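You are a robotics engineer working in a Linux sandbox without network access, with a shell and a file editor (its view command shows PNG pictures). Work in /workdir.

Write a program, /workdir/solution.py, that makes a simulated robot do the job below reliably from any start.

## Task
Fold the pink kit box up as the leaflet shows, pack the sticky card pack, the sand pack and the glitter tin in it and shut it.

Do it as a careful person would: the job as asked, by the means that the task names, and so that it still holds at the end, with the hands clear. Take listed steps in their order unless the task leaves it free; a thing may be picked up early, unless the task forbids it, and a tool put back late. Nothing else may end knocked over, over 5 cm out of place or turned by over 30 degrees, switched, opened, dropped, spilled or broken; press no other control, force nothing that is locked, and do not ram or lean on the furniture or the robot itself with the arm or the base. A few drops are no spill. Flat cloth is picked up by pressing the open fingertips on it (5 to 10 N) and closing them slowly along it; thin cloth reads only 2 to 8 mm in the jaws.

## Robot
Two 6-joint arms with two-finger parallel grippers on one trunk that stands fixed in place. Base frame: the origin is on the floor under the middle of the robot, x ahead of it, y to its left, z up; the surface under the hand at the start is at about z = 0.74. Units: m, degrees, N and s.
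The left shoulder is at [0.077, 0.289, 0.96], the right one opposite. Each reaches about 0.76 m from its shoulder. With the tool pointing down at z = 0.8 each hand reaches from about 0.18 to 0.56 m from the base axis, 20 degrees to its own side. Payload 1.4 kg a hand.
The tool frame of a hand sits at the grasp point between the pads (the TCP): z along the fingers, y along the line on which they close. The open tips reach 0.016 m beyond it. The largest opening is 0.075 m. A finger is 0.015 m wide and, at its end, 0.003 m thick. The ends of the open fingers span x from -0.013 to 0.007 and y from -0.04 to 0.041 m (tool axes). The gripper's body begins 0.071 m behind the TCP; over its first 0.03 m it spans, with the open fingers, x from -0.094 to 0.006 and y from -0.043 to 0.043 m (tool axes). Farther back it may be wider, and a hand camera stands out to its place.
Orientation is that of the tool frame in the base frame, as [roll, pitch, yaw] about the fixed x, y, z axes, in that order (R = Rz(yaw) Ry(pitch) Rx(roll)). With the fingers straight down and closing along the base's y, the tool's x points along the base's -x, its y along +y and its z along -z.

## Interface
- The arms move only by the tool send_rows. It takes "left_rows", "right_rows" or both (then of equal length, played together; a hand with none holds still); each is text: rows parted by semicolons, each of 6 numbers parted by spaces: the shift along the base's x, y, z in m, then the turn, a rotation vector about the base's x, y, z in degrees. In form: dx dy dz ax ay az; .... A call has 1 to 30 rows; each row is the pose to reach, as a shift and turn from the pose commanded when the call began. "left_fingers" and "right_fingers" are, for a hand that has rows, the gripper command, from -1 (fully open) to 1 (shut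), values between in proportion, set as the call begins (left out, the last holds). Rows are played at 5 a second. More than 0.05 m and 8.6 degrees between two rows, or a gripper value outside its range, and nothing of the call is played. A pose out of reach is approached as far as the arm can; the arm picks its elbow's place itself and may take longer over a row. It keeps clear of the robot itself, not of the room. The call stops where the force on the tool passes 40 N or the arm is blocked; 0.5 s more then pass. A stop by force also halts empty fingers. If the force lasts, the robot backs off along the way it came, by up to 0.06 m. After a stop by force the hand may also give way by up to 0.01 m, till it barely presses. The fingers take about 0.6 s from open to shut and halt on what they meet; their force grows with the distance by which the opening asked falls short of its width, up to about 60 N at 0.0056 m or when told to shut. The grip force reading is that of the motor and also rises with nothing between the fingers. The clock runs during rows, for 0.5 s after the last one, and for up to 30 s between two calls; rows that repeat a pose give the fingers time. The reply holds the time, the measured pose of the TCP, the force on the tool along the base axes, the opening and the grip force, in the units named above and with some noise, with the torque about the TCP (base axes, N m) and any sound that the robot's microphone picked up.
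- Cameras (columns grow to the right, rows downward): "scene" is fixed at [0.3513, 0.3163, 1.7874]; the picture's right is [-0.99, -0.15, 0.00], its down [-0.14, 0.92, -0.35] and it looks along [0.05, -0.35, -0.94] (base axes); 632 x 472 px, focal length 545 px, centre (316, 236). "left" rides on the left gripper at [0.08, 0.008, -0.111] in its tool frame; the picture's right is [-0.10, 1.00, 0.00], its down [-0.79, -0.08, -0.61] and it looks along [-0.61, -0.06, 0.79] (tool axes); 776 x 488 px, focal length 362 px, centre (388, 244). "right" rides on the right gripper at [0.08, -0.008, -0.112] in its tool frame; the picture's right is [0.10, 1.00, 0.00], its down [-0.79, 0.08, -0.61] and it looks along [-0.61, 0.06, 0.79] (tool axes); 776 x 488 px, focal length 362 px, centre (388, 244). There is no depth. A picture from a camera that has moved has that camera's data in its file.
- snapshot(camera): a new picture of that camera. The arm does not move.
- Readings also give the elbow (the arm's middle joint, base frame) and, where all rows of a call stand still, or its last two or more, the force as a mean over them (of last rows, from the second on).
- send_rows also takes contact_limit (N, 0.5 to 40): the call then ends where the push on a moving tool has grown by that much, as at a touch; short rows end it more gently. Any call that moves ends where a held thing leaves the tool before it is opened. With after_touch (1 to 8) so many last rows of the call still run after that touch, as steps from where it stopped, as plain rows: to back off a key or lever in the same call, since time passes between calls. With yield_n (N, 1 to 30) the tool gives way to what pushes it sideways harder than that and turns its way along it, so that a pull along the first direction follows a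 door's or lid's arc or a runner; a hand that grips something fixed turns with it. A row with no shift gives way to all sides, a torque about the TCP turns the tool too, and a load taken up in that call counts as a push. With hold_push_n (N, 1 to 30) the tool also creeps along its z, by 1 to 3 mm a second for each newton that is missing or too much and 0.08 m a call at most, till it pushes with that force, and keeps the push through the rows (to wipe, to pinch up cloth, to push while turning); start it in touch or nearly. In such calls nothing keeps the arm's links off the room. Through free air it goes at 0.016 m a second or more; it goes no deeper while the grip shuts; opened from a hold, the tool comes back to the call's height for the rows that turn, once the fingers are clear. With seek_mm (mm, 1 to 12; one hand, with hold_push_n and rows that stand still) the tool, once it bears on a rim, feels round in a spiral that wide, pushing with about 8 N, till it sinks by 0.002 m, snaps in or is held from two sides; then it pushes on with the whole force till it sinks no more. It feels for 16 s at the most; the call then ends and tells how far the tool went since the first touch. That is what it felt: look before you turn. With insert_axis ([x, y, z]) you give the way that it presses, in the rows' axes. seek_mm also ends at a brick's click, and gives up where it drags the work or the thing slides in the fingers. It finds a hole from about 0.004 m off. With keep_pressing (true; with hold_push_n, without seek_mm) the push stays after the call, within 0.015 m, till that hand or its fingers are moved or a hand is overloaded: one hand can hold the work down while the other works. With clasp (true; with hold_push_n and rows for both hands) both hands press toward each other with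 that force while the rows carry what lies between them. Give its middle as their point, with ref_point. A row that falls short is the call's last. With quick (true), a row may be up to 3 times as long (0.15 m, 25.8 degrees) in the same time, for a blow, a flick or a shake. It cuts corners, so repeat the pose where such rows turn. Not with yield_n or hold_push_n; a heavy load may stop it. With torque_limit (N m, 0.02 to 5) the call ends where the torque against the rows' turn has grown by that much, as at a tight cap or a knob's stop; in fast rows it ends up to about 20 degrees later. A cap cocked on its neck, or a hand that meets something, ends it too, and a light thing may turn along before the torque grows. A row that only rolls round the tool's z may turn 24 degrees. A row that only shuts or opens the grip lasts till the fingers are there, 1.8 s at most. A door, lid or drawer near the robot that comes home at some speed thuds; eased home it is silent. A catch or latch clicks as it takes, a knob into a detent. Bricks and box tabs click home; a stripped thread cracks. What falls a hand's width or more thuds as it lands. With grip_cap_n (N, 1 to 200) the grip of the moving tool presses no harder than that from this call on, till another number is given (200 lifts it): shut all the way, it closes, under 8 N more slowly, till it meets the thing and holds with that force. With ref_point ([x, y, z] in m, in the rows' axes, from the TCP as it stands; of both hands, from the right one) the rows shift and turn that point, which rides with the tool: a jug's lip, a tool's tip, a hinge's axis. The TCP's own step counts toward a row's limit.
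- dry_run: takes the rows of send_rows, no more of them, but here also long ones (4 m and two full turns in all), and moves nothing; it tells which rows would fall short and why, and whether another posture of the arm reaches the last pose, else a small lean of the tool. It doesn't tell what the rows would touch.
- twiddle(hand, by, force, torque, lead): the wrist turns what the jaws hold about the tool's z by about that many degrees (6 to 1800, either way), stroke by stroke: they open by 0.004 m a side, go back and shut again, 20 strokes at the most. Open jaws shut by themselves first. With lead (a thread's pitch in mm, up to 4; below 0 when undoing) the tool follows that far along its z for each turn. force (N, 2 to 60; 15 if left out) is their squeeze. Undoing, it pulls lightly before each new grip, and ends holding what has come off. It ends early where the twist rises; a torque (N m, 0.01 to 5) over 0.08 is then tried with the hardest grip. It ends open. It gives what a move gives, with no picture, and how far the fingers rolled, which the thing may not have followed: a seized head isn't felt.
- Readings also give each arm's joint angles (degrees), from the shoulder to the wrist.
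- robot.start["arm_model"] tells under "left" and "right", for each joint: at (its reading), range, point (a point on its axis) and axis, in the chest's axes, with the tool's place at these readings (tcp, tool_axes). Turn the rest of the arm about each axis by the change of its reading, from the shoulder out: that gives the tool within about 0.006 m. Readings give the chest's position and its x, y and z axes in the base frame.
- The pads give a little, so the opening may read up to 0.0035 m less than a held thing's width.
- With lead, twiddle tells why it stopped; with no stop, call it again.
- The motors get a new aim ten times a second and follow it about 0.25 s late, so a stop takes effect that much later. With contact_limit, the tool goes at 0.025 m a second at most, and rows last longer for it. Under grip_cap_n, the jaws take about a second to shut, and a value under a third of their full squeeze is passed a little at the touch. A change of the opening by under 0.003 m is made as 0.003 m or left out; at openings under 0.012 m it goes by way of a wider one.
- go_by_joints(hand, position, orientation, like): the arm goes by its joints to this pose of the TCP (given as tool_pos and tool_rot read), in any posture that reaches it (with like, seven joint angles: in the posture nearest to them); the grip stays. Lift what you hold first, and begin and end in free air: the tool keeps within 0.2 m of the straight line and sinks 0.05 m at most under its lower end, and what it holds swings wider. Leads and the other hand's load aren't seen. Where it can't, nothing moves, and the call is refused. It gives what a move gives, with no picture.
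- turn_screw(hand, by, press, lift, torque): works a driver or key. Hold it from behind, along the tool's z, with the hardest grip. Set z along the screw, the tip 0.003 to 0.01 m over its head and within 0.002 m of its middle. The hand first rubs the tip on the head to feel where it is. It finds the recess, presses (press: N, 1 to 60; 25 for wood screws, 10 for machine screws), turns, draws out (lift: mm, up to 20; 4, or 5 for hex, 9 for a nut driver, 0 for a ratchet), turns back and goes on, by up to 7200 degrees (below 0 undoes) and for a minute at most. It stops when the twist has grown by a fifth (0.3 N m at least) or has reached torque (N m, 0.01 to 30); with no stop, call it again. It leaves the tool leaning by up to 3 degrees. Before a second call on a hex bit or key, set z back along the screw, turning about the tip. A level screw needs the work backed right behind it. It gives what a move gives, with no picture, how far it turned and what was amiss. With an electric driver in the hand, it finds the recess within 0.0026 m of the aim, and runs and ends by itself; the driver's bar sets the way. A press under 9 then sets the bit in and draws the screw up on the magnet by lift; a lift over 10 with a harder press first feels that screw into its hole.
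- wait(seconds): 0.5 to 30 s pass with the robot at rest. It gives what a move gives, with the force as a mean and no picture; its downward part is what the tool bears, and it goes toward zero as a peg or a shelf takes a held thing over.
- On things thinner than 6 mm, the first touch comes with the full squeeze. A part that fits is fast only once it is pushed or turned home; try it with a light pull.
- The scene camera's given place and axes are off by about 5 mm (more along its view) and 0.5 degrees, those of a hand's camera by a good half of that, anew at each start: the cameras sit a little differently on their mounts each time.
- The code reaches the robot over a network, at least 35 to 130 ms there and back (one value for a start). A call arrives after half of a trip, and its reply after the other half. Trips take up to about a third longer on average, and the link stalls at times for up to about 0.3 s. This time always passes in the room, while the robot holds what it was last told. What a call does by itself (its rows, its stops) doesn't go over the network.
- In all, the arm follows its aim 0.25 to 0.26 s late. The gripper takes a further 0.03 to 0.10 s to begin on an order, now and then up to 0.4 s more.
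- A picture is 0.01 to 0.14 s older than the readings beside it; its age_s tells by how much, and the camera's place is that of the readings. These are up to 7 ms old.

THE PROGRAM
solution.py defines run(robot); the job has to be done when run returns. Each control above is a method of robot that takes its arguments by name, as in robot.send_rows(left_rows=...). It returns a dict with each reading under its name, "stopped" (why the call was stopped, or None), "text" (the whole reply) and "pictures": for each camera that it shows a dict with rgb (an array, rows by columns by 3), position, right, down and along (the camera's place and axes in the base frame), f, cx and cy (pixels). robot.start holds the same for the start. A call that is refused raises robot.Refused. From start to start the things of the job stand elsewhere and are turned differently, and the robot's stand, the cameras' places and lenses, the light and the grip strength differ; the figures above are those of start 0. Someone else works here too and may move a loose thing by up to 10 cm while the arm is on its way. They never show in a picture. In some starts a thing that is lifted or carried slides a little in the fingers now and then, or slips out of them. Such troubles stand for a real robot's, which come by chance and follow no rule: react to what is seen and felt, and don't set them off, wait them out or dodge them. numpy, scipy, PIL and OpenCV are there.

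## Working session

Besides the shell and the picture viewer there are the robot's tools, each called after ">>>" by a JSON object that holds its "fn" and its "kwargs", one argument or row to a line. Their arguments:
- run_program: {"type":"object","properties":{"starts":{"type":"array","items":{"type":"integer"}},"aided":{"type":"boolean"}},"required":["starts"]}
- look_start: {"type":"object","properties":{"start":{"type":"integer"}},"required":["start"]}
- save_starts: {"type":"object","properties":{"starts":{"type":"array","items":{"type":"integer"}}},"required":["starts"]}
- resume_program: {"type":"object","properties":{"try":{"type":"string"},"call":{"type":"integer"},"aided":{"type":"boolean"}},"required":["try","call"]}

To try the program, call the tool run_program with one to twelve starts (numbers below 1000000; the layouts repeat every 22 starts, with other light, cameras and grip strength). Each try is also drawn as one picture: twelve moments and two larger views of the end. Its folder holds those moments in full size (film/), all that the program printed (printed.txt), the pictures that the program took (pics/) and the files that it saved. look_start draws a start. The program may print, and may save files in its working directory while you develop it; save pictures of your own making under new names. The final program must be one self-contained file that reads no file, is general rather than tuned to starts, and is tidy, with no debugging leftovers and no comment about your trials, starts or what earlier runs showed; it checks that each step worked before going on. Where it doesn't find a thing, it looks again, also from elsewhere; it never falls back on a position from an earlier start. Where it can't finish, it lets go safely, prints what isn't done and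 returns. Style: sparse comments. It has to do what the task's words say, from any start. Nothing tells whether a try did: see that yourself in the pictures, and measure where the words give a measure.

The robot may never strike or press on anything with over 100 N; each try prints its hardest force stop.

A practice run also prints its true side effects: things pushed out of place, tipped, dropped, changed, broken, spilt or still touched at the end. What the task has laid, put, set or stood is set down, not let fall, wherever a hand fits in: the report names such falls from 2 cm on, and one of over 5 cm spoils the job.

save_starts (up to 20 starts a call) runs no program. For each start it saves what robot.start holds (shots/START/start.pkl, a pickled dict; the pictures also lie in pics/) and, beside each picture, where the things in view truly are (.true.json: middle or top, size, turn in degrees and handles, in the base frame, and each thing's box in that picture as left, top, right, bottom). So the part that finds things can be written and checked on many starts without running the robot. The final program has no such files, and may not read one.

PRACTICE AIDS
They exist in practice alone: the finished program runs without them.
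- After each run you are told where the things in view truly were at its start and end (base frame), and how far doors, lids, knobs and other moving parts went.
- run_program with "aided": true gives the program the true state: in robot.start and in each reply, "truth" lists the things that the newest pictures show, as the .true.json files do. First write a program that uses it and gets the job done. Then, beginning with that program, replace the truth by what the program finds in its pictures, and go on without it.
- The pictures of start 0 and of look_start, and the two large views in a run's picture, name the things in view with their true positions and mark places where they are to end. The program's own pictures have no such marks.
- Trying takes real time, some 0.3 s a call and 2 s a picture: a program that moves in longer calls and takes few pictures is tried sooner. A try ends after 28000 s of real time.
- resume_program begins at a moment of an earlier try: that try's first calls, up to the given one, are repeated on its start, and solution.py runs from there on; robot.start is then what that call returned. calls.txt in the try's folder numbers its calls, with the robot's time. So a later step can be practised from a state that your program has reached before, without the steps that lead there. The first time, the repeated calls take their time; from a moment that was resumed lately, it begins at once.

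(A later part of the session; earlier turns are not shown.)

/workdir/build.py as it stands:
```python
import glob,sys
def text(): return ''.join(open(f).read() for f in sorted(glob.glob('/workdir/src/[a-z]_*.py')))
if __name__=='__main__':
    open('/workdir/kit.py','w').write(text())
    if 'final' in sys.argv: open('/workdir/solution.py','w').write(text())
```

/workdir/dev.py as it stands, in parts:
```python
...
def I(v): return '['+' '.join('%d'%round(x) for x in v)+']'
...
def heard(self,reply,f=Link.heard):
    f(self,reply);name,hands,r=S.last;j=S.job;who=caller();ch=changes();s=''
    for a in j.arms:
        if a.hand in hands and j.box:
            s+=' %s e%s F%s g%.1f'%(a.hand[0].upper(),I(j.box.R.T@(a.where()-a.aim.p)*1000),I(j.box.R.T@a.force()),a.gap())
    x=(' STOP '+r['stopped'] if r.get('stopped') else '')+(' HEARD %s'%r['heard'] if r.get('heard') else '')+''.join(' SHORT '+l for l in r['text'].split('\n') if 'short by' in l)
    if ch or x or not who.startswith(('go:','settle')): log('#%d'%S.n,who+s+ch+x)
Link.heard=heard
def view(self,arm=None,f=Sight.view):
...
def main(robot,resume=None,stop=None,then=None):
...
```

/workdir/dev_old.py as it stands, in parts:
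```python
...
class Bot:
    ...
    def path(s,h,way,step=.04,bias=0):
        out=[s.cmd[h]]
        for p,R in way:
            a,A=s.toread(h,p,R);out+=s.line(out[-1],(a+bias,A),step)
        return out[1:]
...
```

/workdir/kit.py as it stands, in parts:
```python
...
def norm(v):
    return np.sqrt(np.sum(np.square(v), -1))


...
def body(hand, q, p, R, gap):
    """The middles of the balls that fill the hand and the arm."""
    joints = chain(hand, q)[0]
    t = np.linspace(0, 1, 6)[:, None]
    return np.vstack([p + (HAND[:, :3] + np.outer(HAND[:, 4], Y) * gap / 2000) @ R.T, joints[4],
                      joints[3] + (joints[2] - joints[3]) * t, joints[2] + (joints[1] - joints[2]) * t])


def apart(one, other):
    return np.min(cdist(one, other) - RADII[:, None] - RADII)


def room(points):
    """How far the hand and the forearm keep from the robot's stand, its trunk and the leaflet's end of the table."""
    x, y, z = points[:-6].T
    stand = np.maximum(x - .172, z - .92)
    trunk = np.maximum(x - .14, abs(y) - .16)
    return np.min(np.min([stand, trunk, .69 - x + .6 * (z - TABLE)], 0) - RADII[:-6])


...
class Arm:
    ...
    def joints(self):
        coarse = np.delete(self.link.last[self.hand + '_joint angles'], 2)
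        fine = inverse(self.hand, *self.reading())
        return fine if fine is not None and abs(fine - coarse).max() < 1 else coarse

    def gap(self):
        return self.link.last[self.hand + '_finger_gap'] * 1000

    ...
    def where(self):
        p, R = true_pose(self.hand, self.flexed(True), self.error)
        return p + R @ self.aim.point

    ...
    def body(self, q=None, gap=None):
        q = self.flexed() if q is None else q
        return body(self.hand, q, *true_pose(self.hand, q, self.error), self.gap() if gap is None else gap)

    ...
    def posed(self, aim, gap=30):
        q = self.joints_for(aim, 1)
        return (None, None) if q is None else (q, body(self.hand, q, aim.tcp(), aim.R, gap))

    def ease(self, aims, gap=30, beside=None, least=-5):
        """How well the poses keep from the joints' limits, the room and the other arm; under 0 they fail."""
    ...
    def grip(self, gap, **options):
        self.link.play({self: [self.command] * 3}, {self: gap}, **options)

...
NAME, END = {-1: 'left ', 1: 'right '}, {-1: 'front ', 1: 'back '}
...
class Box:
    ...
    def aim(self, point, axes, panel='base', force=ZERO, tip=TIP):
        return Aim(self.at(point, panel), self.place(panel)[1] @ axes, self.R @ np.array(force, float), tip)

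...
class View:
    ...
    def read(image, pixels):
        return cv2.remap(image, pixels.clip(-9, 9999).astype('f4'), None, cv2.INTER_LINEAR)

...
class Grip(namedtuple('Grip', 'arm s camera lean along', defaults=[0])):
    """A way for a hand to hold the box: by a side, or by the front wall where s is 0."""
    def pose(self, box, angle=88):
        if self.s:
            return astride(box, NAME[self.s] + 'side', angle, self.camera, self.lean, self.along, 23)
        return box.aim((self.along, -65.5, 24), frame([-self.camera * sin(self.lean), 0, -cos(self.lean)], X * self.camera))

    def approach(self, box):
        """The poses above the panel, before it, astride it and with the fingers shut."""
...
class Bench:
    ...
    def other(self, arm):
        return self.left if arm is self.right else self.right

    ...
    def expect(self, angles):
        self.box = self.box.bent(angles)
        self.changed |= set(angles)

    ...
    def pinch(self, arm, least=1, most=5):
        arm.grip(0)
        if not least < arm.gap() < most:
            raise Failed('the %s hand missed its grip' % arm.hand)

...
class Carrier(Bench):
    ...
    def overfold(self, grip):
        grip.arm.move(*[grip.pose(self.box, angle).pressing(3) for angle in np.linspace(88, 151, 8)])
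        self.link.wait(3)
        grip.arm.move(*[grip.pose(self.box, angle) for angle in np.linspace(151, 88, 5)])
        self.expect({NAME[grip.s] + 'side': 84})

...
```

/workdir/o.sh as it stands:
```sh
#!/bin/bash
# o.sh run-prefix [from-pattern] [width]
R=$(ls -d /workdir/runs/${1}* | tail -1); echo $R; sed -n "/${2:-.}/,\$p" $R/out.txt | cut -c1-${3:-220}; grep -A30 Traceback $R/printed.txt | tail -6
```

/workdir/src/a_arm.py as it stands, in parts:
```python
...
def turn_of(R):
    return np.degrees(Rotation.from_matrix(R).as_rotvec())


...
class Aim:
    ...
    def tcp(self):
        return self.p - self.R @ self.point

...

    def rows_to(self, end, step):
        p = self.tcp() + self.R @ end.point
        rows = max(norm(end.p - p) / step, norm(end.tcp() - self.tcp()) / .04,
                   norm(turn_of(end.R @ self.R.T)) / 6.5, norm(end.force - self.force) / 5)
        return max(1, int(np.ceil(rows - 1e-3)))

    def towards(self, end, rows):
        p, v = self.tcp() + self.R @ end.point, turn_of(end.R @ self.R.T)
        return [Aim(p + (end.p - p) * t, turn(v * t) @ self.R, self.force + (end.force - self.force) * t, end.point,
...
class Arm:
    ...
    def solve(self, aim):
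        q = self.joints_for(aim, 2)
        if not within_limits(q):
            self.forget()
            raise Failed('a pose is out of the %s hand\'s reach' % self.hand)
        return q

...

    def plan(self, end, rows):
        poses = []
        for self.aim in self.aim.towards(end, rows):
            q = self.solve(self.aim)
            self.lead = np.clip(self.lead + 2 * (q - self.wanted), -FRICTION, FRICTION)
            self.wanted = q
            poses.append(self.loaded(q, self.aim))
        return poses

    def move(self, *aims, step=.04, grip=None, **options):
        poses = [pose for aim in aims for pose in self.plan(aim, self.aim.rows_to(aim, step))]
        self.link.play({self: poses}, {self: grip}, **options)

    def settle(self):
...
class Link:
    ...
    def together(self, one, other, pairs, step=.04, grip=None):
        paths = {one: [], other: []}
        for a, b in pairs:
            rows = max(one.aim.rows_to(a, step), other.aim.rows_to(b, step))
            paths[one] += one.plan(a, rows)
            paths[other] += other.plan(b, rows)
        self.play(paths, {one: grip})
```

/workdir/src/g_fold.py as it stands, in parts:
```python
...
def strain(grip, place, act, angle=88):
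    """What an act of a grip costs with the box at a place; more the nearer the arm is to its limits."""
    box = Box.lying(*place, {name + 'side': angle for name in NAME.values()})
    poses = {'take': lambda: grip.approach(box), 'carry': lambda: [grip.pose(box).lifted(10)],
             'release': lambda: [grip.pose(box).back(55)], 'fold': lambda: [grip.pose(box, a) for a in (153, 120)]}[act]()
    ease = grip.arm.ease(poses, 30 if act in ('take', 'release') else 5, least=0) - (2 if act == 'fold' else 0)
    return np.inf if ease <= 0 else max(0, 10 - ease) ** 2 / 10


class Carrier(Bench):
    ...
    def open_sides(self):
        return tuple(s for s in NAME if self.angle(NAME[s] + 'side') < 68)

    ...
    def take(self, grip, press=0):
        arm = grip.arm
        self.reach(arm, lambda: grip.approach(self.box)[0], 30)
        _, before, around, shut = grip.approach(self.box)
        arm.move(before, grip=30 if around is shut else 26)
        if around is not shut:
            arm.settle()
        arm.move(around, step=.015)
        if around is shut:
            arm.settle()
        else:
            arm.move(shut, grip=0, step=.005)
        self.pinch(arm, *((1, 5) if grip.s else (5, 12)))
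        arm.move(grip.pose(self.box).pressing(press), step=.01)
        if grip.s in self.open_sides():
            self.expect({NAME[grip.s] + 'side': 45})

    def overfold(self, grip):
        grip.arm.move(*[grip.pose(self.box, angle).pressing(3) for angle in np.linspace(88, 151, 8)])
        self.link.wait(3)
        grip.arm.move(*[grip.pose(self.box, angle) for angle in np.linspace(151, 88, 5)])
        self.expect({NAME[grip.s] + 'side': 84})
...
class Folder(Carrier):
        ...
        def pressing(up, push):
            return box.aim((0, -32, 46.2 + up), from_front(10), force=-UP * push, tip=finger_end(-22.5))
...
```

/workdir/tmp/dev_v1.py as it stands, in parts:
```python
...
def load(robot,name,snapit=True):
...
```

```bash
cd /workdir && python3 - <<'E'
p='dev.py';s=open(p).read()
s=s.replace("a.gap())\n","a.gap())\n            if norm(a.where()-a.aim.p)>.012: s+=' q%s miss%s'%(I(a.joints()),a.joints()-a.wanted)\n    if hands and (d:=apart(j.left.body(),j.right.body()))<.004: s+=' APART %.0f'%(d*1000)\n",1)
open(p,'w').write(s)
p='src/g_fold.py';s=open(p).read()
s=s.replace("self.expect({NAME[grip.s] + 'side': 84})","self.expect({NAME[grip.s] + 'side': 84, **{NAME[grip.s] + end + 'ear': -9 for end in END.values()}})")
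open(p,'w').write(s)
E
grep -n "^ *20[5-8]\b" runs/063_start2/calls.txt | cut -c1-300; sed -n 205,208p runs/063_start2/calls.txt | cut -c1-300; cat > tmp/t5.py <<'E'
import sys;sys.path.insert(0,'/workdir')
from kit import *
import pickle
np.set_printoptions(precision=1,suppress=True,linewidth=250)
j,d=pickle.load(open('/workdir/runs/063_start2/state_198.pkl','rb'))
for cam in(1,-1):
  for lean in(10,27):
    g=Grip(j.right,1,cam,lean);P=g.approach(j.box)+[g.pose(j.box,a) for a in (50,70,88)]
    print(cam,lean,[round(j.right.ease([p],30),0) for p in P])
    for p in P[2:]:
        q,b=j.right.posed(p)
        if q is not None: print('  ',q,round(apart(b,j.left.body())*1000),round(room(b)*1000))
E
python3 build.py; python3 tmp/t5.py
```

```text
205:205 318.3 s send_rows
206:206 319.4 s send_rows
207:207 321.6 s send_rows
208:208 326.3 s send_rows
205 318.3 s send_rows
206 319.4 s send_rows
207 321.6 s send_rows
208 326.3 s send_rows
1 10 [np.float64(-8.0), np.float64(-19.0), np.float64(-12.0), np.float64(-11.0), np.float64(-8.0), np.float64(-12.0), np.float64(-0.0)]
   [ 50.5  40.5 150.8 -62.9  71.8 -94. ] 287 -23
   [ 50.5  40.5 150.6 -62.8  71.8 -94. ] 287 -23
   [ 51.5  29.3 140.8 -27.6  73.8 -94.9] 266 -17
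   [ 52.8  31.1 117.5  13.9  76.4 -95.2] 222 -24
   [ 53.7  43.7  89.8  46.9  78.4 -94.8] 162 0
1 27 [np.float64(5.0), np.float64(4.0), np.float64(9.0), np.float64(9.0), np.float64(-1.0), np.float64(1.0), np.float64(12.0)]
   [  39.3   39.8  145.5  -49.2   46.5 -104.4] 296 17
   [  39.4   39.8  145.3  -49.1   46.5 -104.4] 295 17
   [  41.5   31.4  135.   -15.9   51.3 -106. ] 281 -2
   [  44.3   34.6  111.8   23.1   57.4 -105.5] 233 2
   [  46.5   47.5   84.1   54.5   61.9 -103.6] 190 28
-1 10 [np.float64(-25.0), np.float64(-25.0), np.float64(-18.0), np.float64(-18.0), np.float64(-12.0), np.float64(-8.0), np.float64(5.0)]
   [ 44.7  41.2 149.7 -64.2  87.1  82.8] 266 -36
   [ 44.8  41.2 149.5 -64.   87.1  82.9] 266 -36
   [ 46.4  30.1 140.2 -29.9  90.4  81.4] 242 -24
   [ 48.5  31.4 117.3  11.2  94.9  80.9] 210 -16
   [50.1 43.8 89.8 44.3 98.2 81.5] 179 10
-1 27 [np.float64(-31.0), np.float64(-31.0), np.float64(-24.0), np.float64(-23.0), np.float64(-19.0), np.float64(-16.0), np.float64(-6.0)]
   [ 56.7  41.7 150.7 -65.7 113.8  89.8] 239 -47
   [ 56.7  41.7 150.5 -65.5 113.8  89.8] 238 -47
   [ 56.9  30.2 141.3 -31.  114.2  89.3] 219 -38
   [ 57.2  31.2 118.6  10.6 115.   89. ] 194 -32
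   [ 57.5  43.4  91.5  43.6 115.6  88.9] 152 -12
```

View /workdir/runs/063_start2/film.png

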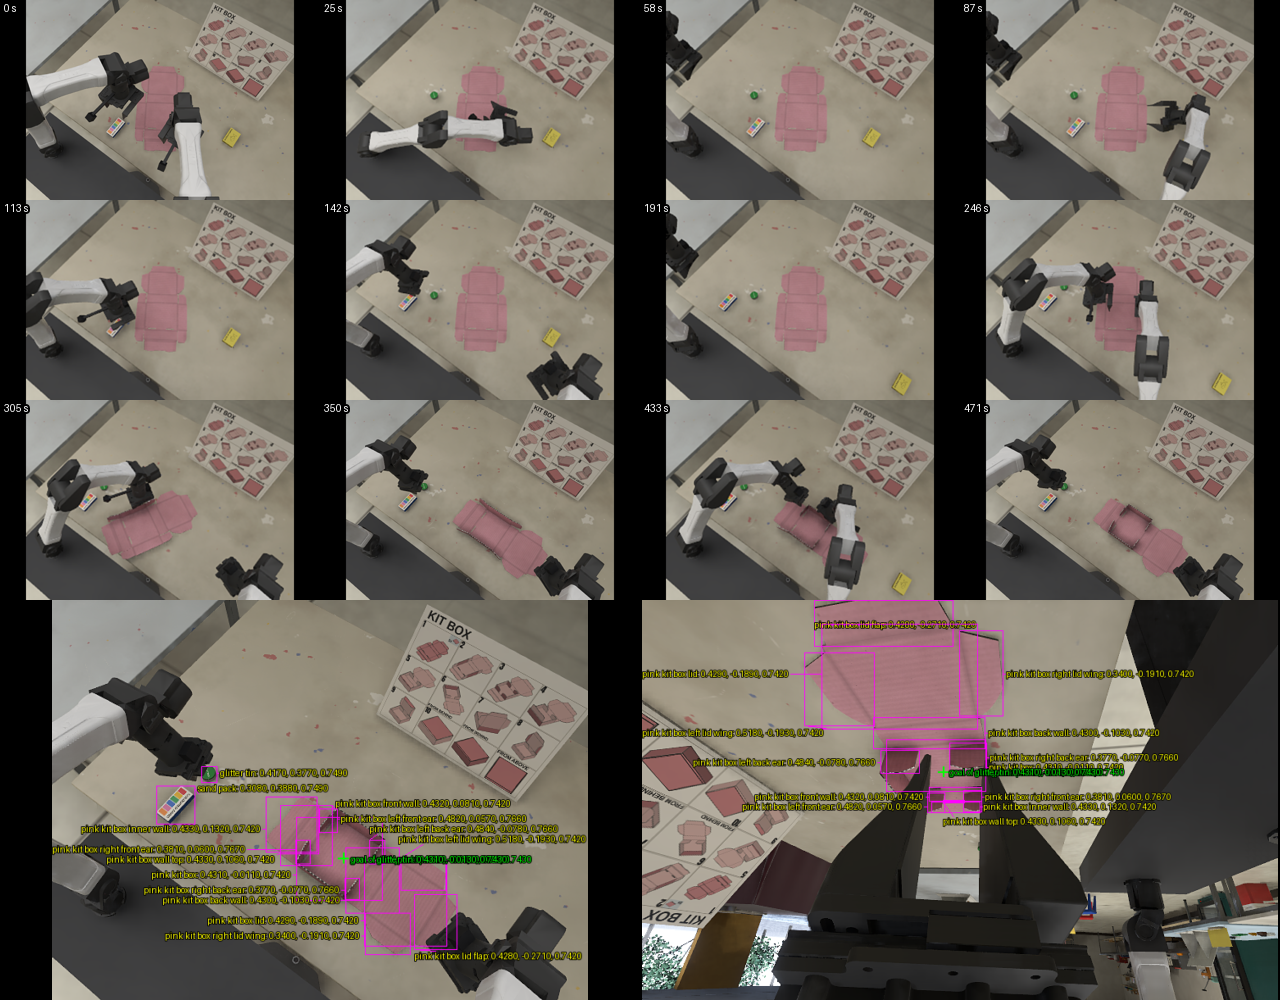

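```bash
cd /workdir && python3 - <<'E'
p='src/a_arm.py';s=open(p).read()
s=s.replace('''    def rows_to(self, end, step):
        p = self.tcp() + self.R @ end.point
        rows = max(norm(end.p - p) / step, norm(end.tcp() - self.tcp()) / .04,
                   norm(turn_of(end.R @ self.R.T)) / 6.5, norm(end.force - self.force) / 5)
        return max(1, int(np.ceil(rows - 1e-3)))

''','')
s=s.replace('''    def plan(self, end, rows):''','''    def rows_to(self, end, step):
        start = self.aim
        rows = max(norm(end.p - start.tcp() - start.R @ end.point) / step, norm(end.tcp() - start.tcp()) / .04,
                   norm(turn_of(end.R @ start.R.T)) / 6.5, abs(self.solve(end) - self.wanted).max() / 7,
                   norm(end.force - start.force) / 5)
        return max(1, int(np.ceil(rows - 1e-3)))

    def plan(self, end, rows):''')
s=s.replace("self.aim.rows_to(aim, step)","self.rows_to(aim, step)").replace("max(one.aim.rows_to(a, step), other.aim.rows_to(b, step))","max(one.rows_to(a, step), other.rows_to(b, step))")
open(p,'w').write(s)
p='src/g_fold.py';s=open(p).read()
s=s.replace("'take': lambda: grip.approach(box),","'take': lambda: grip.approach(box) + [grip.pose(box, max(angle, 60))],")
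s=s.replace('''        self.pinch(arm, *((1, 5) if grip.s else (5, 12)))
        arm.move(grip.pose(self.box).pressing(press), step=.01)
        if grip.s in self.open_sides():
            self.expect({NAME[grip.s] + 'side': 45})
''','''        self.pinch(arm, *((1, 5) if grip.s else (5, 12)))
        arm.move(grip.pose(self.box).pressing(press), step=.01)
        if grip.s in self.open_sides():
            self.expect({NAME[grip.s] + 'side': 45})
        if around is not shut:
            arm.grip(9)
            arm.settle()
            self.pinch(arm)
''')
open(p,'w').write(s)
E
python3 build.py; cat > r.sh <<'E'
#!/bin/bash
# r.sh run call [stop]  : write the dev stub
cd /workdir; python3 build.py
if [ "$1" = "-" ]; then R=None; else R="('$1',$2)"; fi
cat > solution.py <<X
import sys
sys.path.insert(0,'/workdir')
import dev
def run(robot): dev.main(robot,resume=$R,stop='${3:-none}')
X
E
chmod +x r.sh; ./r.sh 063 311 pack
```

```text
(no output)
```

>>> {"fn": "resume_program", "kwargs": {
  "try": "063_start2",
  "call": 311,
  "aided": true
}}

```text
start 2: the program ran to its end; ended at 588 s after 92 calls; force stops 3, the hardest at 43 N; side effects: none; picture: runs/064_start2/film.png
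truly, at the start (base frame, m): pink kit box middle [0.457, 0.055, 0.741], turned -57.0 degrees; sticky card pack middle [0.555, -0.267, 0.748], turned -3.0 degrees; pink kit box inside top [0.458, 0.056, 0.743], turned -57.0 degrees; sand pack middle [0.287, 0.194, 0.749], turned 179.0 degrees; glitter tin middle [0.408, 0.306, 0.749], turned -127.0 degrees; pink kit box inner wall middle [0.336, -0.022, 0.741], turned to 0.0 degrees (shut 90.0, open 0.0); pink kit box wall top middle [0.358, -0.008, 0.741], turned to -0.0 degrees (shut 90.0, open 0.0); pink kit box right front ear middle [0.431, -0.079, 0.741], turned to -0.0 degrees (shut 90.0, open 0.0); pink kit box front wall middle [0.38, 0.006, 0.741], turned to -0.0 degrees (shut 90.0, open 0.0); pink kit box left front ear middle [0.324, 0.088, 0.741], turned to -0.0 degrees (shut 90.0, open 0.0); pink kit box left side middle [0.403, 0.139, 0.741], turned to -0.0 degrees (shut 90.0, open 0.0); pink kit box right side middle [0.511, -0.028, 0.741], turned to -0.0 degrees (shut 90.0, open 0.0); pink kit box left back ear middle [0.48, 0.188, 0.741], turned to 0.0 degrees (shut 90.0, open 0.0); pink kit box back wall middle [0.534, 0.105, 0.741], turned to -0.0 degrees (shut 90.0, open 0.0); pink kit box right back ear middle [0.587, 0.021, 0.741], turned to 0.0 degrees (shut 90.0, open 0.0); pink kit box left lid wing middle [0.561, 0.228, 0.741], turned to 0.0 degrees (shut 90.0, open 0.0)
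truly, at the end (base frame, m): pink kit box middle [0.494, -0.04, 0.742], turned 173.0 degrees; sticky card pack middle [0.451, -0.465, 0.748], turned -2.0 degrees; pink kit box inside top [0.494, -0.041, 0.743], turned 173.0 degrees; sand pack middle [0.308, 0.388, 0.749], turned 179.0 degrees; glitter tin middle [0.417, 0.377, 0.749], turned -126.0 degrees; pink kit box right lid wing middle [0.385, -0.209, 0.742], turned to 1.3 degrees (shut 90.0, open 0.0); pink kit box lid flap middle [0.464, -0.298, 0.742], turned to 0.0 degrees (shut 90.0, open 0.0); pink kit box lid middle [0.473, -0.217, 0.742], turned to 0.0 degrees (shut 90.0, open 0.0); pink kit box right back ear middle [0.433, -0.099, 0.766], turned to 89.1 degrees (shut 90.0, open 0.0); pink kit box back wall middle [0.483, -0.131, 0.742], turned to -0.0 degrees (shut 90.0, open 0.0); pink kit box left lid wing middle [0.561, -0.23, 0.742], turned to 0.1 degrees (shut 90.0, open 0.0); pink kit box left back ear middle [0.539, -0.111, 0.766], turned to 89.7 degrees (shut 90.0, open 0.0); pink kit box right front ear middle [0.452, 0.035, 0.766], turned to 83.2 degrees (shut 90.0, open 0.0); pink kit box wall top middle [0.505, 0.056, 0.78], turned to 50.5 degrees (shut 90.0, open 0.0); pink kit box right side middle [0.416, -0.03, 0.764], turned to 84.8 degrees (shut 90.0, open 0.0); pink kit box inner wall middle [0.503, 0.034, 0.789], turned to 63.9 degrees (shut 90.0, open 0.0)
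truly, parts that move: pink kit box inner wall turns from 90 (shut) to 0 (open) degrees: 0 at the start, 0 to 109.8 on the way, 63.9 at the end; pink kit box wall top turns from 90 (shut) to 0 (open) degrees: -0 at the start, -0 to 96.5 on the way, 50.5 at the end; pink kit box right front ear turns from 90 (shut) to 0 (open) degrees: -0 at the start, -27.4 to 142.2 on the way, 83.2 at the end; pink kit box front wall turns from 90 (shut) to 0 (open) degrees: -0 at the start, -0 to 90.9 on the way, 51.9 at the end; pink kit box left front ear turns from 90 (shut) to 0 (open) degrees: -0 at the start, -29.5 to 147.2 on the way, 83.5 at the end; pink kit box left side turns from 90 (shut) to 0 (open) degrees: -0 at the start, -0 to 149 on the way, 85.1 at the end; pink kit box right side turns from 90 (shut) to 0 (open) degrees: -0 at the start, -0 to 148.4 on the way, 84.8 at the end; pink kit box left back ear turns from 90 (shut) to 0 (open) degrees: 0 at the start, -30 to 159.4 on the way, 89.7 at the end
```

```bash
cd /workdir && ./o.sh 064
```

```text
/workdir/runs/064_start2
#312 
=== #312 fold_front  t=472 real=1 [430 -10 180]
#314 look r 0.99 moved[4 -1] -0.1 err[0 1] 1  
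#315 take:1409>fold_front R e[5 4 -1] F[-2 -2 -4] g29.9
#316 take:1412>fold_front R e[1 1 1] F[-2 -4 -10] g29.9
#319 grip:368>pinch R e[-1 -1 0] F[0 0 0] g2.0
#320 take:1418>fold_front R e[-3 -2 -1] F[1 2 -3] g2.0 rs=87
#322 look l 0.96 moved[1 0] -0.6 err[3 2] -0  
#323 lift_under:1589>fold_front R e[-2 -2 0] F[1 2 4] g2.0 BOX=[431 -10 766 179 12] rs=75
#324 lift_under:1590>fold_front L e[3 1 1] F[-1 -1 0] g0.0 BOX=[428 -13 764 179 13]
#327 lift_under:1592>fold_front L e[5 0 -1] F[-2 -1 1] g0.0 BOX=[428 -16 763 178 13]
#328 lift_under:1593>fold_front R e[3 1 -1] F[0 1 -5] g2.0 BOX=[430 -15 742 178 0] iw=3 wt=4 fw=7 rs=88
#329 fold_front:1600 L e[2 2 1] F[-1 3 -1] g0.0 iw=6 wt=7 rfe=89 fw=82 lfe=88
#331 look lr 0.89 moved[1 4] -0.5 err[0 0] 0 iw+4 lfe-6 rfe-9  
#332 fold_front:1605 L e[-1 6 3] F[1 2 0] g0.0 fw=88
#333 fold_front:1605 L e[3 4 3] F[-1 4 -2] g11.0 iw=8 wt=10 fw=91 lfe=91
#334 fold_front:1605 L e[4 4 3] F[-1 4 -4] g22.9 iw=13 wt=18
#335 fold_front:1605 L e[4 0 5] F[-2 9 -9] g33.9 wt=22 rfe=95 lfe=93
#336 fold_front:1605 L e[2 0 -1] F[-1 4 -8] g45.5 wt=44 rfe=99
#337 fold_front:1605 L e[1 0 -2] F[0 1 -7] g45.2 wt=64 rfe=90 lfe=97
#338 fold_front:1605 L e[1 -1 -1] F[0 1 -10] g41.5 wt=79 ls=88
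#339 fold_front:1605 L e[2 -1 -1] F[0 1 -9] g36.8 wt=90 lfe=94
#340 fold_front:1605 L e[2 2 2] F[0 2 -10] g32.2 iw=22 wt=94 ls=90 STOP stopped in row 2 (left hand): the held thing left the tool; the commanded pose is now the measured one
#341 fold_front:1605 L e[2 1 -1] F[0 1 -7] g32.2
#342 fold_front:1605 L e[1 2 -2] F[0 0 -5] g27.3 iw=42 lfe=92 STOP stopped in row 2 (left hand): the held thing left the tool; the commanded pose is now the measured one
#343 fold_front:1605 L e[2 2 -1] F[0 0 -7] g27.3 STOP stopped in row 1 (left hand): the held thing left the tool; the commanded pose is now the measured one
#344 fold_front:1605 L e[2 1 -4] F[-1 -1 -3] g27.3 wt=96
#345 fold_front:1605 L e[2 1 -4] F[-1 0 1] g22.0 iw=67 wt=90 fw=88 lfe=90
#346 fold_front:1605 L e[1 2 -1] F[-1 0 1] g16.2 iw=86 wt=80 STOP stopped in row 1 (left hand): the held thing left the tool; the commanded pose is now the measured one
#347 fold_front:1605 L e[0 1 -1] F[0 1 2] g16.2 BOX=[430 -18 741 177 0]
#348 fold_front:1608 L e[-1 1 0] F[0 0 0] g8.7 iw=110 wt=70
#349 grip:368>fold_front L e[-1 1 0] F[0 0 -2] g8.7
#350 grip:368>fold_front L e[-1 1 0] F[0 0 -2] g8.7
#351 fold_front:1612 L e[0 0 -1] F[0 0 -4] g8.7
#352 fold_front:1612 L e[0 0 -1] F[0 0 -12] g8.7
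#353 fold_front:1612 L e[1 0 -2] F[-1 -1 -15] g8.7
#354 fold_front:1612 L e[3 -1 -4] F[-1 -1 -16] g8.7
#355 release:1237>fold_front L e[-1 0 0] F[0 0 3] g8.7
#356 grip:368>release L e[-1 0 0] F[0 0 5] g29.6 iw=90
#357 release:1239>fold_front L e[-3 -1 -1] F[1 0 6] g29.6 iw=63 wt=54 rfe=86 fw=52 lfe=85 ls=86
#358 release:1237>fold_front R e[-2 -3 4] F[-1 -2 -8] g2.0 BOX=[434 -13 744 177 1]
#359 grip:368>release R e[-3 -5 5] F[-1 -2 -9] g26.1 rs=86
#360 release:1239>fold_front R e[-9 -8 11] F[0 -3 -14] g26.1 q[31 20 118 22 64 -51] miss[-0.2 -0.8 -0.5 -1.5 -0.6  2.3]
#365 look slr 0.84 moved[-10 -1] -1.0 err[-6 2] 0 wt+31 iw+44 rfe-5 fw+52  
#366 
=== #366 raise_back  t=536 real=113 [435 -12 177]
#368 look l 0.95 moved[5 -4] -0.3 err[-1 -2] 0 iw+44 wt+31 rfe-89 fw+4 lfe-29  
#369 take:1409>stroke L e[5 -4 0] F[-3 1 -4] g29.6 BOX=[435 -13 741 177 0]
#370 take:1412>stroke L e[-2 2 18] F[-12 4 -31] g29.6 q[36 36 102 17 102 29] miss[ 0.3 -1.9 -0.7  1.8  0.3 -0.3] BOX=[454 -17 741 175 0] iw=71 wt=51 fw=57 lfe=88 rs=90 ls=90
#371 settle:365>take L e[-3 4 26] F[-17 7 -43] g29.6 q[36 35 102 17 102 29] miss[ 0.3 -2.9 -0.8  2.   0.1 -0.4] STOP stopped in row 1 (left hand): the force on the tool passed its limit at 40 N (the readings are from aft
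!!! FAILED stopped in row 1 (left hand): the force on the tool passed its limit at 40 N (the readings are from after the stop); the commanded pose is now the measured one raise_back:1618>hold_at:1456>bring:1449>stroke:14
#372 let_go:1247 L e[0 0 0] F[0 0 0] g29.6
#373 grip:368>let_go L e[0 1 3] F[-2 1 -4] g51.6 iw=63 rfe=84 fw=52 lfe=84 rs=86 ls=86
#374 let_go:1249 L e[2 0 -9] F[6 -4 18] g51.6
#378 look slr 0.95 moved[-22 6] -1.5 err[-1 0] 1 wt+31 rfe-13 iw+45  
#379 
=== #379 raise_back  t=555 real=132 [452 -15 176]
#381 look l 0.84 moved[1 -1] -0.1 err[0 -1] 1 iw+45 wt+30 rfe-71 lfe-30  
#382 take:1409>stroke L e[6 -2 -7] F[1 -1 7] g29.6 iw=68 rfe=87 fw=55 lfe=87 rs=90 ls=90
#383 take:1412>stroke L e[-2 5 27] F[-17 6 -41] g29.6 q[35 38 95 20 101 26] miss[ 0.4 -2.8 -1.   2.5 -0.  -0.4] BOX=[477 -26 741 174 0] iw=74 wt=49 STOP stopped in row 3 (left hand): the force on the tool passed its limi
!!! FAILED stopped in row 3 (left hand): the force on the tool passed its limit at 43 N (the readings are from after the stop); the commanded pose is now the measured one raise_back:1618>hold_at:1456>bring:1449>stroke:14
#384 let_go:1247 L e[0 1 1] F[-1 0 -3] g29.6
#385 grip:368>let_go L e[6 -4 0] F[-4 2 -6] g51.6 iw=64 rfe=83 fw=52 lfe=84 rs=85 ls=85
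#386 let_go:1249 L e[6 -4 -3] F[-2 2 -2] g51.6
#390 look slr 0.93 moved[-23 8] -1.0 err[-1 -1] 1 wt+32 rfe-70 iw+44  
#391 
=== #391 raise_back  t=571 real=150 [473 -23 175]
#393 look l 0.84 moved[1 -2] -0.3 err[-1 -2] 0 iw+44 wt+32 rfe+25 lfe-30  
#394 take:1409>stroke L e[14 -8 -1] F[-6 3 -7] g30.4 q[35 39 91 28 100 26] miss[-0.1 -0.3  0.1  3.5  0.1  0.7]
#395 take:1412>stroke L e[11 -2 17] F[-16 6 -37] g30.2 q[34 44 87 26 99 24] miss[ 0.2 -1.6 -1.3  5.  -0.7  0. ] BOX=[494 -33 741 173 0] iw=75 rfe=88 fw=57 lfe=88 rs=90 ls=90
#396 settle:365>take L e[9 0 26] F[-21 8 -47] g30.2 q[34 43 87 26 99 24] miss[ 0.1 -2.6 -1.4  5.2 -1.   0.1] STOP stopped in row 1 (left hand): the force on the tool passed its limit at 41 N (the readings are from after 
!!! FAILED stopped in row 1 (left hand): the force on the tool passed its limit at 41 N (the readings are from after the stop); the commanded pose is now the measured one raise_back:1618>hold_at:1456>bring:1449>stroke:14
#397 let_go:1247 L e[0 0 0] F[0 0 0] g30.2
#398 grip:368>let_go L e[-1 0 3] F[-1 0 -2] g52.5 BOX=[495 -40 741 173 0] iw=72
#399 let_go:1249 L e[1 -2 -13] F[7 -3 22] g52.5 q[35 36 90 30 99 25] miss[-0.1  1.   1.  -1.4  0.1  0. ] iw=64 rfe=83 fw=52 lfe=84 rs=85 ls=85
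#403 look slr 0.95 moved[-20 12] -0.5 err[-1 -1] 1 rfe+25 wt+30 iw+45  
LEFT ['raise the back wall', 'fold the wings', 'fold the flap', 'pack the items', 'shut the lid']
END t=587 real=168 calls=403 iw=64 wt=50 rfe=83 fw=52 lfe=84 rs=85 ls=85 rbe=89 bw=-0 lbe=90 l=0 llw=0 lf=0 rlw=1
```

```bash
cd /workdir; ls old; grep -n "^def " old/steps.py steps.py | head -80
```

```text
core.py
dev.py
feas.py
mock.py
mock2.py
model.py
poses.py
src_v3
steps.py
old/steps.py:2:def land(b,box,arm,at,R,pt=TIP,gap=None,high=60,go=True):
old/steps.py:11:def hold(b,box,arm,at,away,tilt=30,press=22,gap=75,high=70):
old/steps.py:14:def against(b,arm,holder,aims,step=.04,share=.6,grip=None):
old/steps.py:21:def drag(b,box,arm,goal,at=(0,0),x=(0,-1,0),press=9,tilt=0):
old/steps.py:27:def lever(b,box,arm,holder,s,peak=22,push=8):
old/steps.py:40:def first_side(b,box,W,H,s,tilt=33):
old/steps.py:50:def overfold(b,box,W,s,a0,peak=150,**k):
old/steps.py:53:def release(b,box,W,gap=25):
old/steps.py:55:def take(b,box,arm,aim,go=True,gap=30):
old/steps.py:57:def pry1(b,box,arm,s,peak=45,press=16,squeeze=12,lean=0,xs=-1,y=0):
old/steps.py:69:def between(a,b,t):
old/steps.py:71:def carry(b,box,arm,goal,pose):
old/steps.py:74:def ear(b,box,arm,s,e,peak=162,a0=-11):
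old/steps.py:80:def holdside(b,box,arm,s,y,lean,go=False,press=8):
old/steps.py:82:def letgo(b,box,arm):
old/steps.py:84:def front_up(b,box,W,H,xs=1,t=57):
old/steps.py:92:def rolling(box,phi,xs=1,r=26,gap=None,M=.3):
old/steps.py:98:def roll_in(b,box,W,xs=1):
old/steps.py:101:def on_front(box,x=0,z=24,xs=1,force=ZERO,lean=0):
old/steps.py:103:def prebend(b,box,W,a=28):
old/steps.py:106:def carry(b,box,arm,goal,pose,lift=14):
old/steps.py:109:def flapfold(b,box,arm,n,peak,u,lean,r=20,a0=36,gap=34,xs=None):
old/steps.py:118:def prebend(b,box,W,H,a=32,xs=1,t=55):
old/steps.py:128:def pack(b,box,arm,name,width,slot,cam):
old/steps.py:141:def on_lid(box,bw,lid,d=108,f=2.5,down=0,x=0):
old/steps.py:145:def raise_lid(b,box,W,H):
old/steps.py:152:def edge_hold(box,t=30,f=ZERO,z=0):
old/steps.py:154:def raise_lid(b,box,W,H):
old/steps.py:161:def back_up(b,box,W,H):
old/steps.py:169:def front(box,xs=1,l=10,force=ZERO): return box.aim((0,-65.5,24),frame([-xs*sin(l),0,-cos(l)],X*xs),force=force)
old/steps.py:170:def wing(box,s,a,lean=65,y=204,r=23): return on_panel(box,HAND[s]+'lid wing',a,s*(y-178),-s*lean,r)
old/steps.py:171:def wingfold(b,box,H,s,peak=152):
old/steps.py:175:def tuckfold(b,box,H,peak=130,lean=15):
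old/steps.py:180:def wing(box,s,a,lean=68,y=204,r=24): return on_panel(box,HAND[s]+'lid wing',a,s*(y-178),-s*lean,r)
old/steps.py:181:def wingfold(b,box,H,s,peak=152,a0=20):
old/steps.py:185:def horn(box,z=0,f=ZERO,y=-66,t=30):
old/steps.py:187:def on_lid(box,bw,lid,d=108,f=2.5,down=0,x=0):
old/steps.py:191:def shut(b,box,W,H,bw0):
old/steps.py:203:def resync(b,arm):
old/steps.py:205:def wipe(box,u,gap,t=8,f=0):
old/steps.py:208:def flatten(b,box,W,H,gap=11):
old/steps.py:213:def shut(b,box,W,H,bw0,bw=87):
old/steps.py:229:def tuckfold(b,box,H,peak=150,lean=15,low=4):
old/steps.py:236:def over(box,bw,a,f=0,off=0,r=26):
old/steps.py:240:def flatten(b,box,W,H,peak=170):
old/steps.py:246:def rim(box,z=0,f=ZERO,y=-65,t=45,g=10):
old/steps.py:248:def span(box,bw,lid,f=5,fwd=0,down=0,d=None,G=66):
old/steps.py:255:def tuck(box,bw,lid,a,r=24,f=0,off=0,t=55):
old/steps.py:258:def both(b,A,B,pairs,step=.006):
old/steps.py:266:def again_up(b,box,W,H):
old/steps.py:270:def shut(b,box,W,H,a0=67):
old/steps.py:282:def stop(box,y=0,fwd=0,G=66,t=45):
old/steps.py:284:def vee(box,psi,u,f=0,bw=86,G=42,rel=33,up=0):
old/steps.py:288:def shut(b,box,W,H,a0=67):
old/steps.py:301:def shut(b,box,W,H,a0=67):
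steps.py:2:def land(b,box,arm,at,R,pt=TIP,gap=None,high=60,go=True):
steps.py:11:def hold(b,box,arm,at,away,tilt=30,press=22,gap=75,high=70):
steps.py:14:def against(b,arm,holder,aims,step=.04,share=.6,grip=None):
steps.py:21:def drag(b,box,arm,goal,at=(0,0),x=(0,-1,0),press=9,tilt=0):
steps.py:27:def lever(b,box,arm,holder,s,peak=22,push=8):
steps.py:40:def first_side(b,box,W,H,s,tilt=33):
steps.py:50:def overfold(b,box,W,s,a0,peak=150,**k):
steps.py:53:def release(b,box,W,gap=25):
steps.py:55:def take(b,box,arm,aim,go=True,gap=30):
steps.py:57:def pry1(b,box,arm,s,peak=45,press=16,squeeze=12,lean=0,xs=-1,y=0):
steps.py:69:def between(a,b,t):
steps.py:71:def carry(b,box,arm,goal,pose):
steps.py:74:def ear(b,box,arm,s,e,peak=162,a0=-11):
steps.py:80:def holdside(b,box,arm,s,y,lean,go=False,press=8):
steps.py:82:def letgo(b,box,arm):
steps.py:84:def front_up(b,box,W,H,xs=1,t=57):
steps.py:92:def rolling(box,phi,xs=1,r=26,gap=None,M=.3):
steps.py:98:def roll_in(b,box,W,xs=1):
steps.py:101:def on_front(box,x=0,z=24,xs=1,force=ZERO,lean=0):
steps.py:103:def prebend(b,box,W,a=28):
steps.py:106:def carry(b,box,arm,goal,pose,lift=14):
steps.py:109:def flapfold(b,box,arm,n,peak,u,lean,r=20,a0=36,gap=34,xs=None):
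steps.py:118:def prebend(b,box,W,H,a=32,xs=1,t=55):
steps.py:128:def pack(b,box,arm,name,width,slot,cam):
steps.py:141:def on_lid(box,bw,lid,d=108,f=2.5,down=0,x=0):
```

```bash
cd /workdir && grep -l -i click runs/*/out.txt runs/*/printed.txt 2>/dev/null; ls runs | tail -20
```

```text
runs/039_start1/out.txt
045_start1
046_start1
047_start1
048_start1
049_start1
050_start1
051_start1
052_start1
053_start1
054_start1
055_start1
056_start1
057_start1
058_start1
059_start1
060_start1
061_start1
062_start2
063_start2
064_start2
```

```bash
cd /workdir && sed -n 84,102p old/steps.py; cut -c1-200 runs/039_start1/out.txt | head -70; ls runs/039_start1; cat runs/039_start1/solution.py 2>/dev/null | head -40
```

```text
def front_up(b,box,W,H,xs=1,t=57):
    R=frame([0,sin(t),-cos(t)],X*xs);held=H.aim;up=np.sign(R[2,1])
    P=lambda a,r,f=0:box.aim(box.local(box.bent({'front wall':a}).at((0,-69-r,-1.2),'front wall')),R,force=f*np.array([0,sin(a),cos(a)]),tip=TIP+[0,up*.003,0])
    S=lambda y,z:box.aim((0,y,z),R)
    W.go(S(-200,70));H.move(lifted(held.moved(),40),step=.02);st(b,box,H,'lifted')
    W.move(S(-195,8),grip=0);W.settle();W.move(S(-150,8));st(b,box,W,'under')
    H.move(held.moved(),held,step=.01);st(b,box,H,'lowered')
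    W.move(*[P(a,78,min(4,a/6)) for a in np.arange(15,91,15)],step=.02);st(b,box,W,'front up')
def rolling(box,phi,xs=1,r=26,gap=None,M=.3):
    wt=min(phi*.6,90);iw=phi-wt;bx=box.bent({'front wall':90,'wall top':wt,'inner wall':iw})
    I=box.local(bx.at((0,-121-r,-1.2),'inner wall'));zo=min(26,I[2])
    t=np.clip(atan2(I[2]-zo,I[1]+70.2),0,57);g=min((I[1]+70.2)/cos(t) if phi>60 else 99,phi*.75) if gap is None else gap
    R=frame([0,sin(t),-cos(t)],X*xs);Fi=M*1000/(r+7*(phi<130));Fo=max(0,(M*1000-Fi*(r+7*cos(iw)+45*cos(phi)))/26)
    return box.aim(I,R,force=[0,Fi*cos(phi)+Fo*.7,-Fi*sin(phi)],tip=TIP+[0,np.sign(R[1,1]+R[2,1])*(g/2+np.interp(phi,[20,60],[3,0]))/1000,0]),g
def roll_in(b,box,W,xs=1):
    for phi in np.arange(0,181,15):
        a,g=rolling(box,phi,xs);W.move(a,grip=g if phi<180 else 0,step=.006,grip_cap_n=40 if phi==180 else 200);st(b,box,W,'%d %.0f %.0f'%(phi,g,b.last[W.hand+'_gripper_force']))
def on_front(box,x=0,z=24,xs=1,force=ZERO,lean=0):
    return box.aim((x,-65.5,z),frame([-xs*sin(lean)*0+sin(lean),0,-cos(lean)],X*xs),force=force)
#162 start e[-3  2 11] F[  3   0 -17] g29.9 box [0 0 1] 0 0 fw=90 iw=103 lbe=92 ls=88 rbe=94 rs=88 wt=76
#166 touch e[ 2  1 12] F[  1   0 -16] g0.0 box [0 0 1] 0 0 fw=90 iw=103 lbe=92 ls=88 rbe=94 rs=88 wt=76
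#167 5 e[0 0 7] F[  2   0 -18] g0.0 box [0 0 1] 0 0 fw=90 iw=103 lbe=92 ls=88 rbe=94 rs=88 wt=76
[]
#168 10 e[-1  0  3] F[  1   0 -16] g0.0 box [0 0 1] 0 0 fw=90 iw=103 lbe=92 ls=88 rbe=94 rs=88 wt=76
[]
#169 15 e[-2 -1  3] F[  1   0 -19] g0.0 box [0 0 0] 0 0 fw=90 iw=101 lbe=92 ls=89 rbe=94 rs=88 wt=78
[]
#170 20 e[-1 -1  2] F[  0   1 -22] g0.0 box [0 0 0] 0 0 fw=90 iw=99 lbe=92 ls=89 rbe=94 rs=88 wt=80
[]
#171 25 e[-1 -2  2] F[  0   1 -27] g0.0 box [0 0 0] 0 0 fw=90 iw=98 lbe=92 ls=89 rbe=94 rs=88 wt=80 heard: click, click
['heard: click, click']
#172 off e[-2  0  9] F[  2   0 -13] g0.0 box [0 0 1] -1 0 fw=89 iw=98 lbe=92 ls=89 rbe=94 rs=89 wt=80
{'name': 'pink kit box inner wall', 'centre': [0.417, 0.048, 0.766], 'handles': [[0.417, 0.048, 0.752]], 'moves': 'turns', 'axis': [1.0, 0.03, 0.01], 'pivot': [0.417, 0.049, 0.788], 'now': 98.4, 'shut
#176 released e[-15 -11   8] F[ 2 -1 -9] g25.1 box [-4 -6  1] 0 0 fw=89 iw=98 lbe=92 ls=89 rbe=94 rs=89 wt=80
calls.txt
film
film.png
out.txt
pics
printed.txt
solution.py
import sys
sys.path.insert(0,'/workdir')
from steps import *
def run(robot):
    b,L,R=begin(robot,162);box=truebox(b)
    def T(): print([l for l in b.last['text'].split('\n') if not l.startswith(('left','right','chest','time'))])
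    Rr=frame(-UP,X);st(b,box,L,'start')
    for x in (0,):
        P=lambda z,f=0:box.aim((x,-64.5,z),Rr,force=-UP*f)
        L.move(P(60),grip=0);L.settle();L.move(P(46),step=.004);st(b,box,L,'touch')
        for f in (5,10,15,20,25): L.move(P(46,f),P(46,f));st(b,box,L,f);T()
        L.move(P(46),P(90));st(b,box,L,'off')
    print(truth(b)['inner wall'],truth(b)['wall top'],truth(b)['pink kit box'])
    L.move(box.aim((0,-150,150),frame([0,.5,-1],X)));R.move(R.aim.moved());release(b,box,R)
    R.move(box.aim((0,10,80),frame([0,-.2,-1],Y)));snap(b,'right')
```

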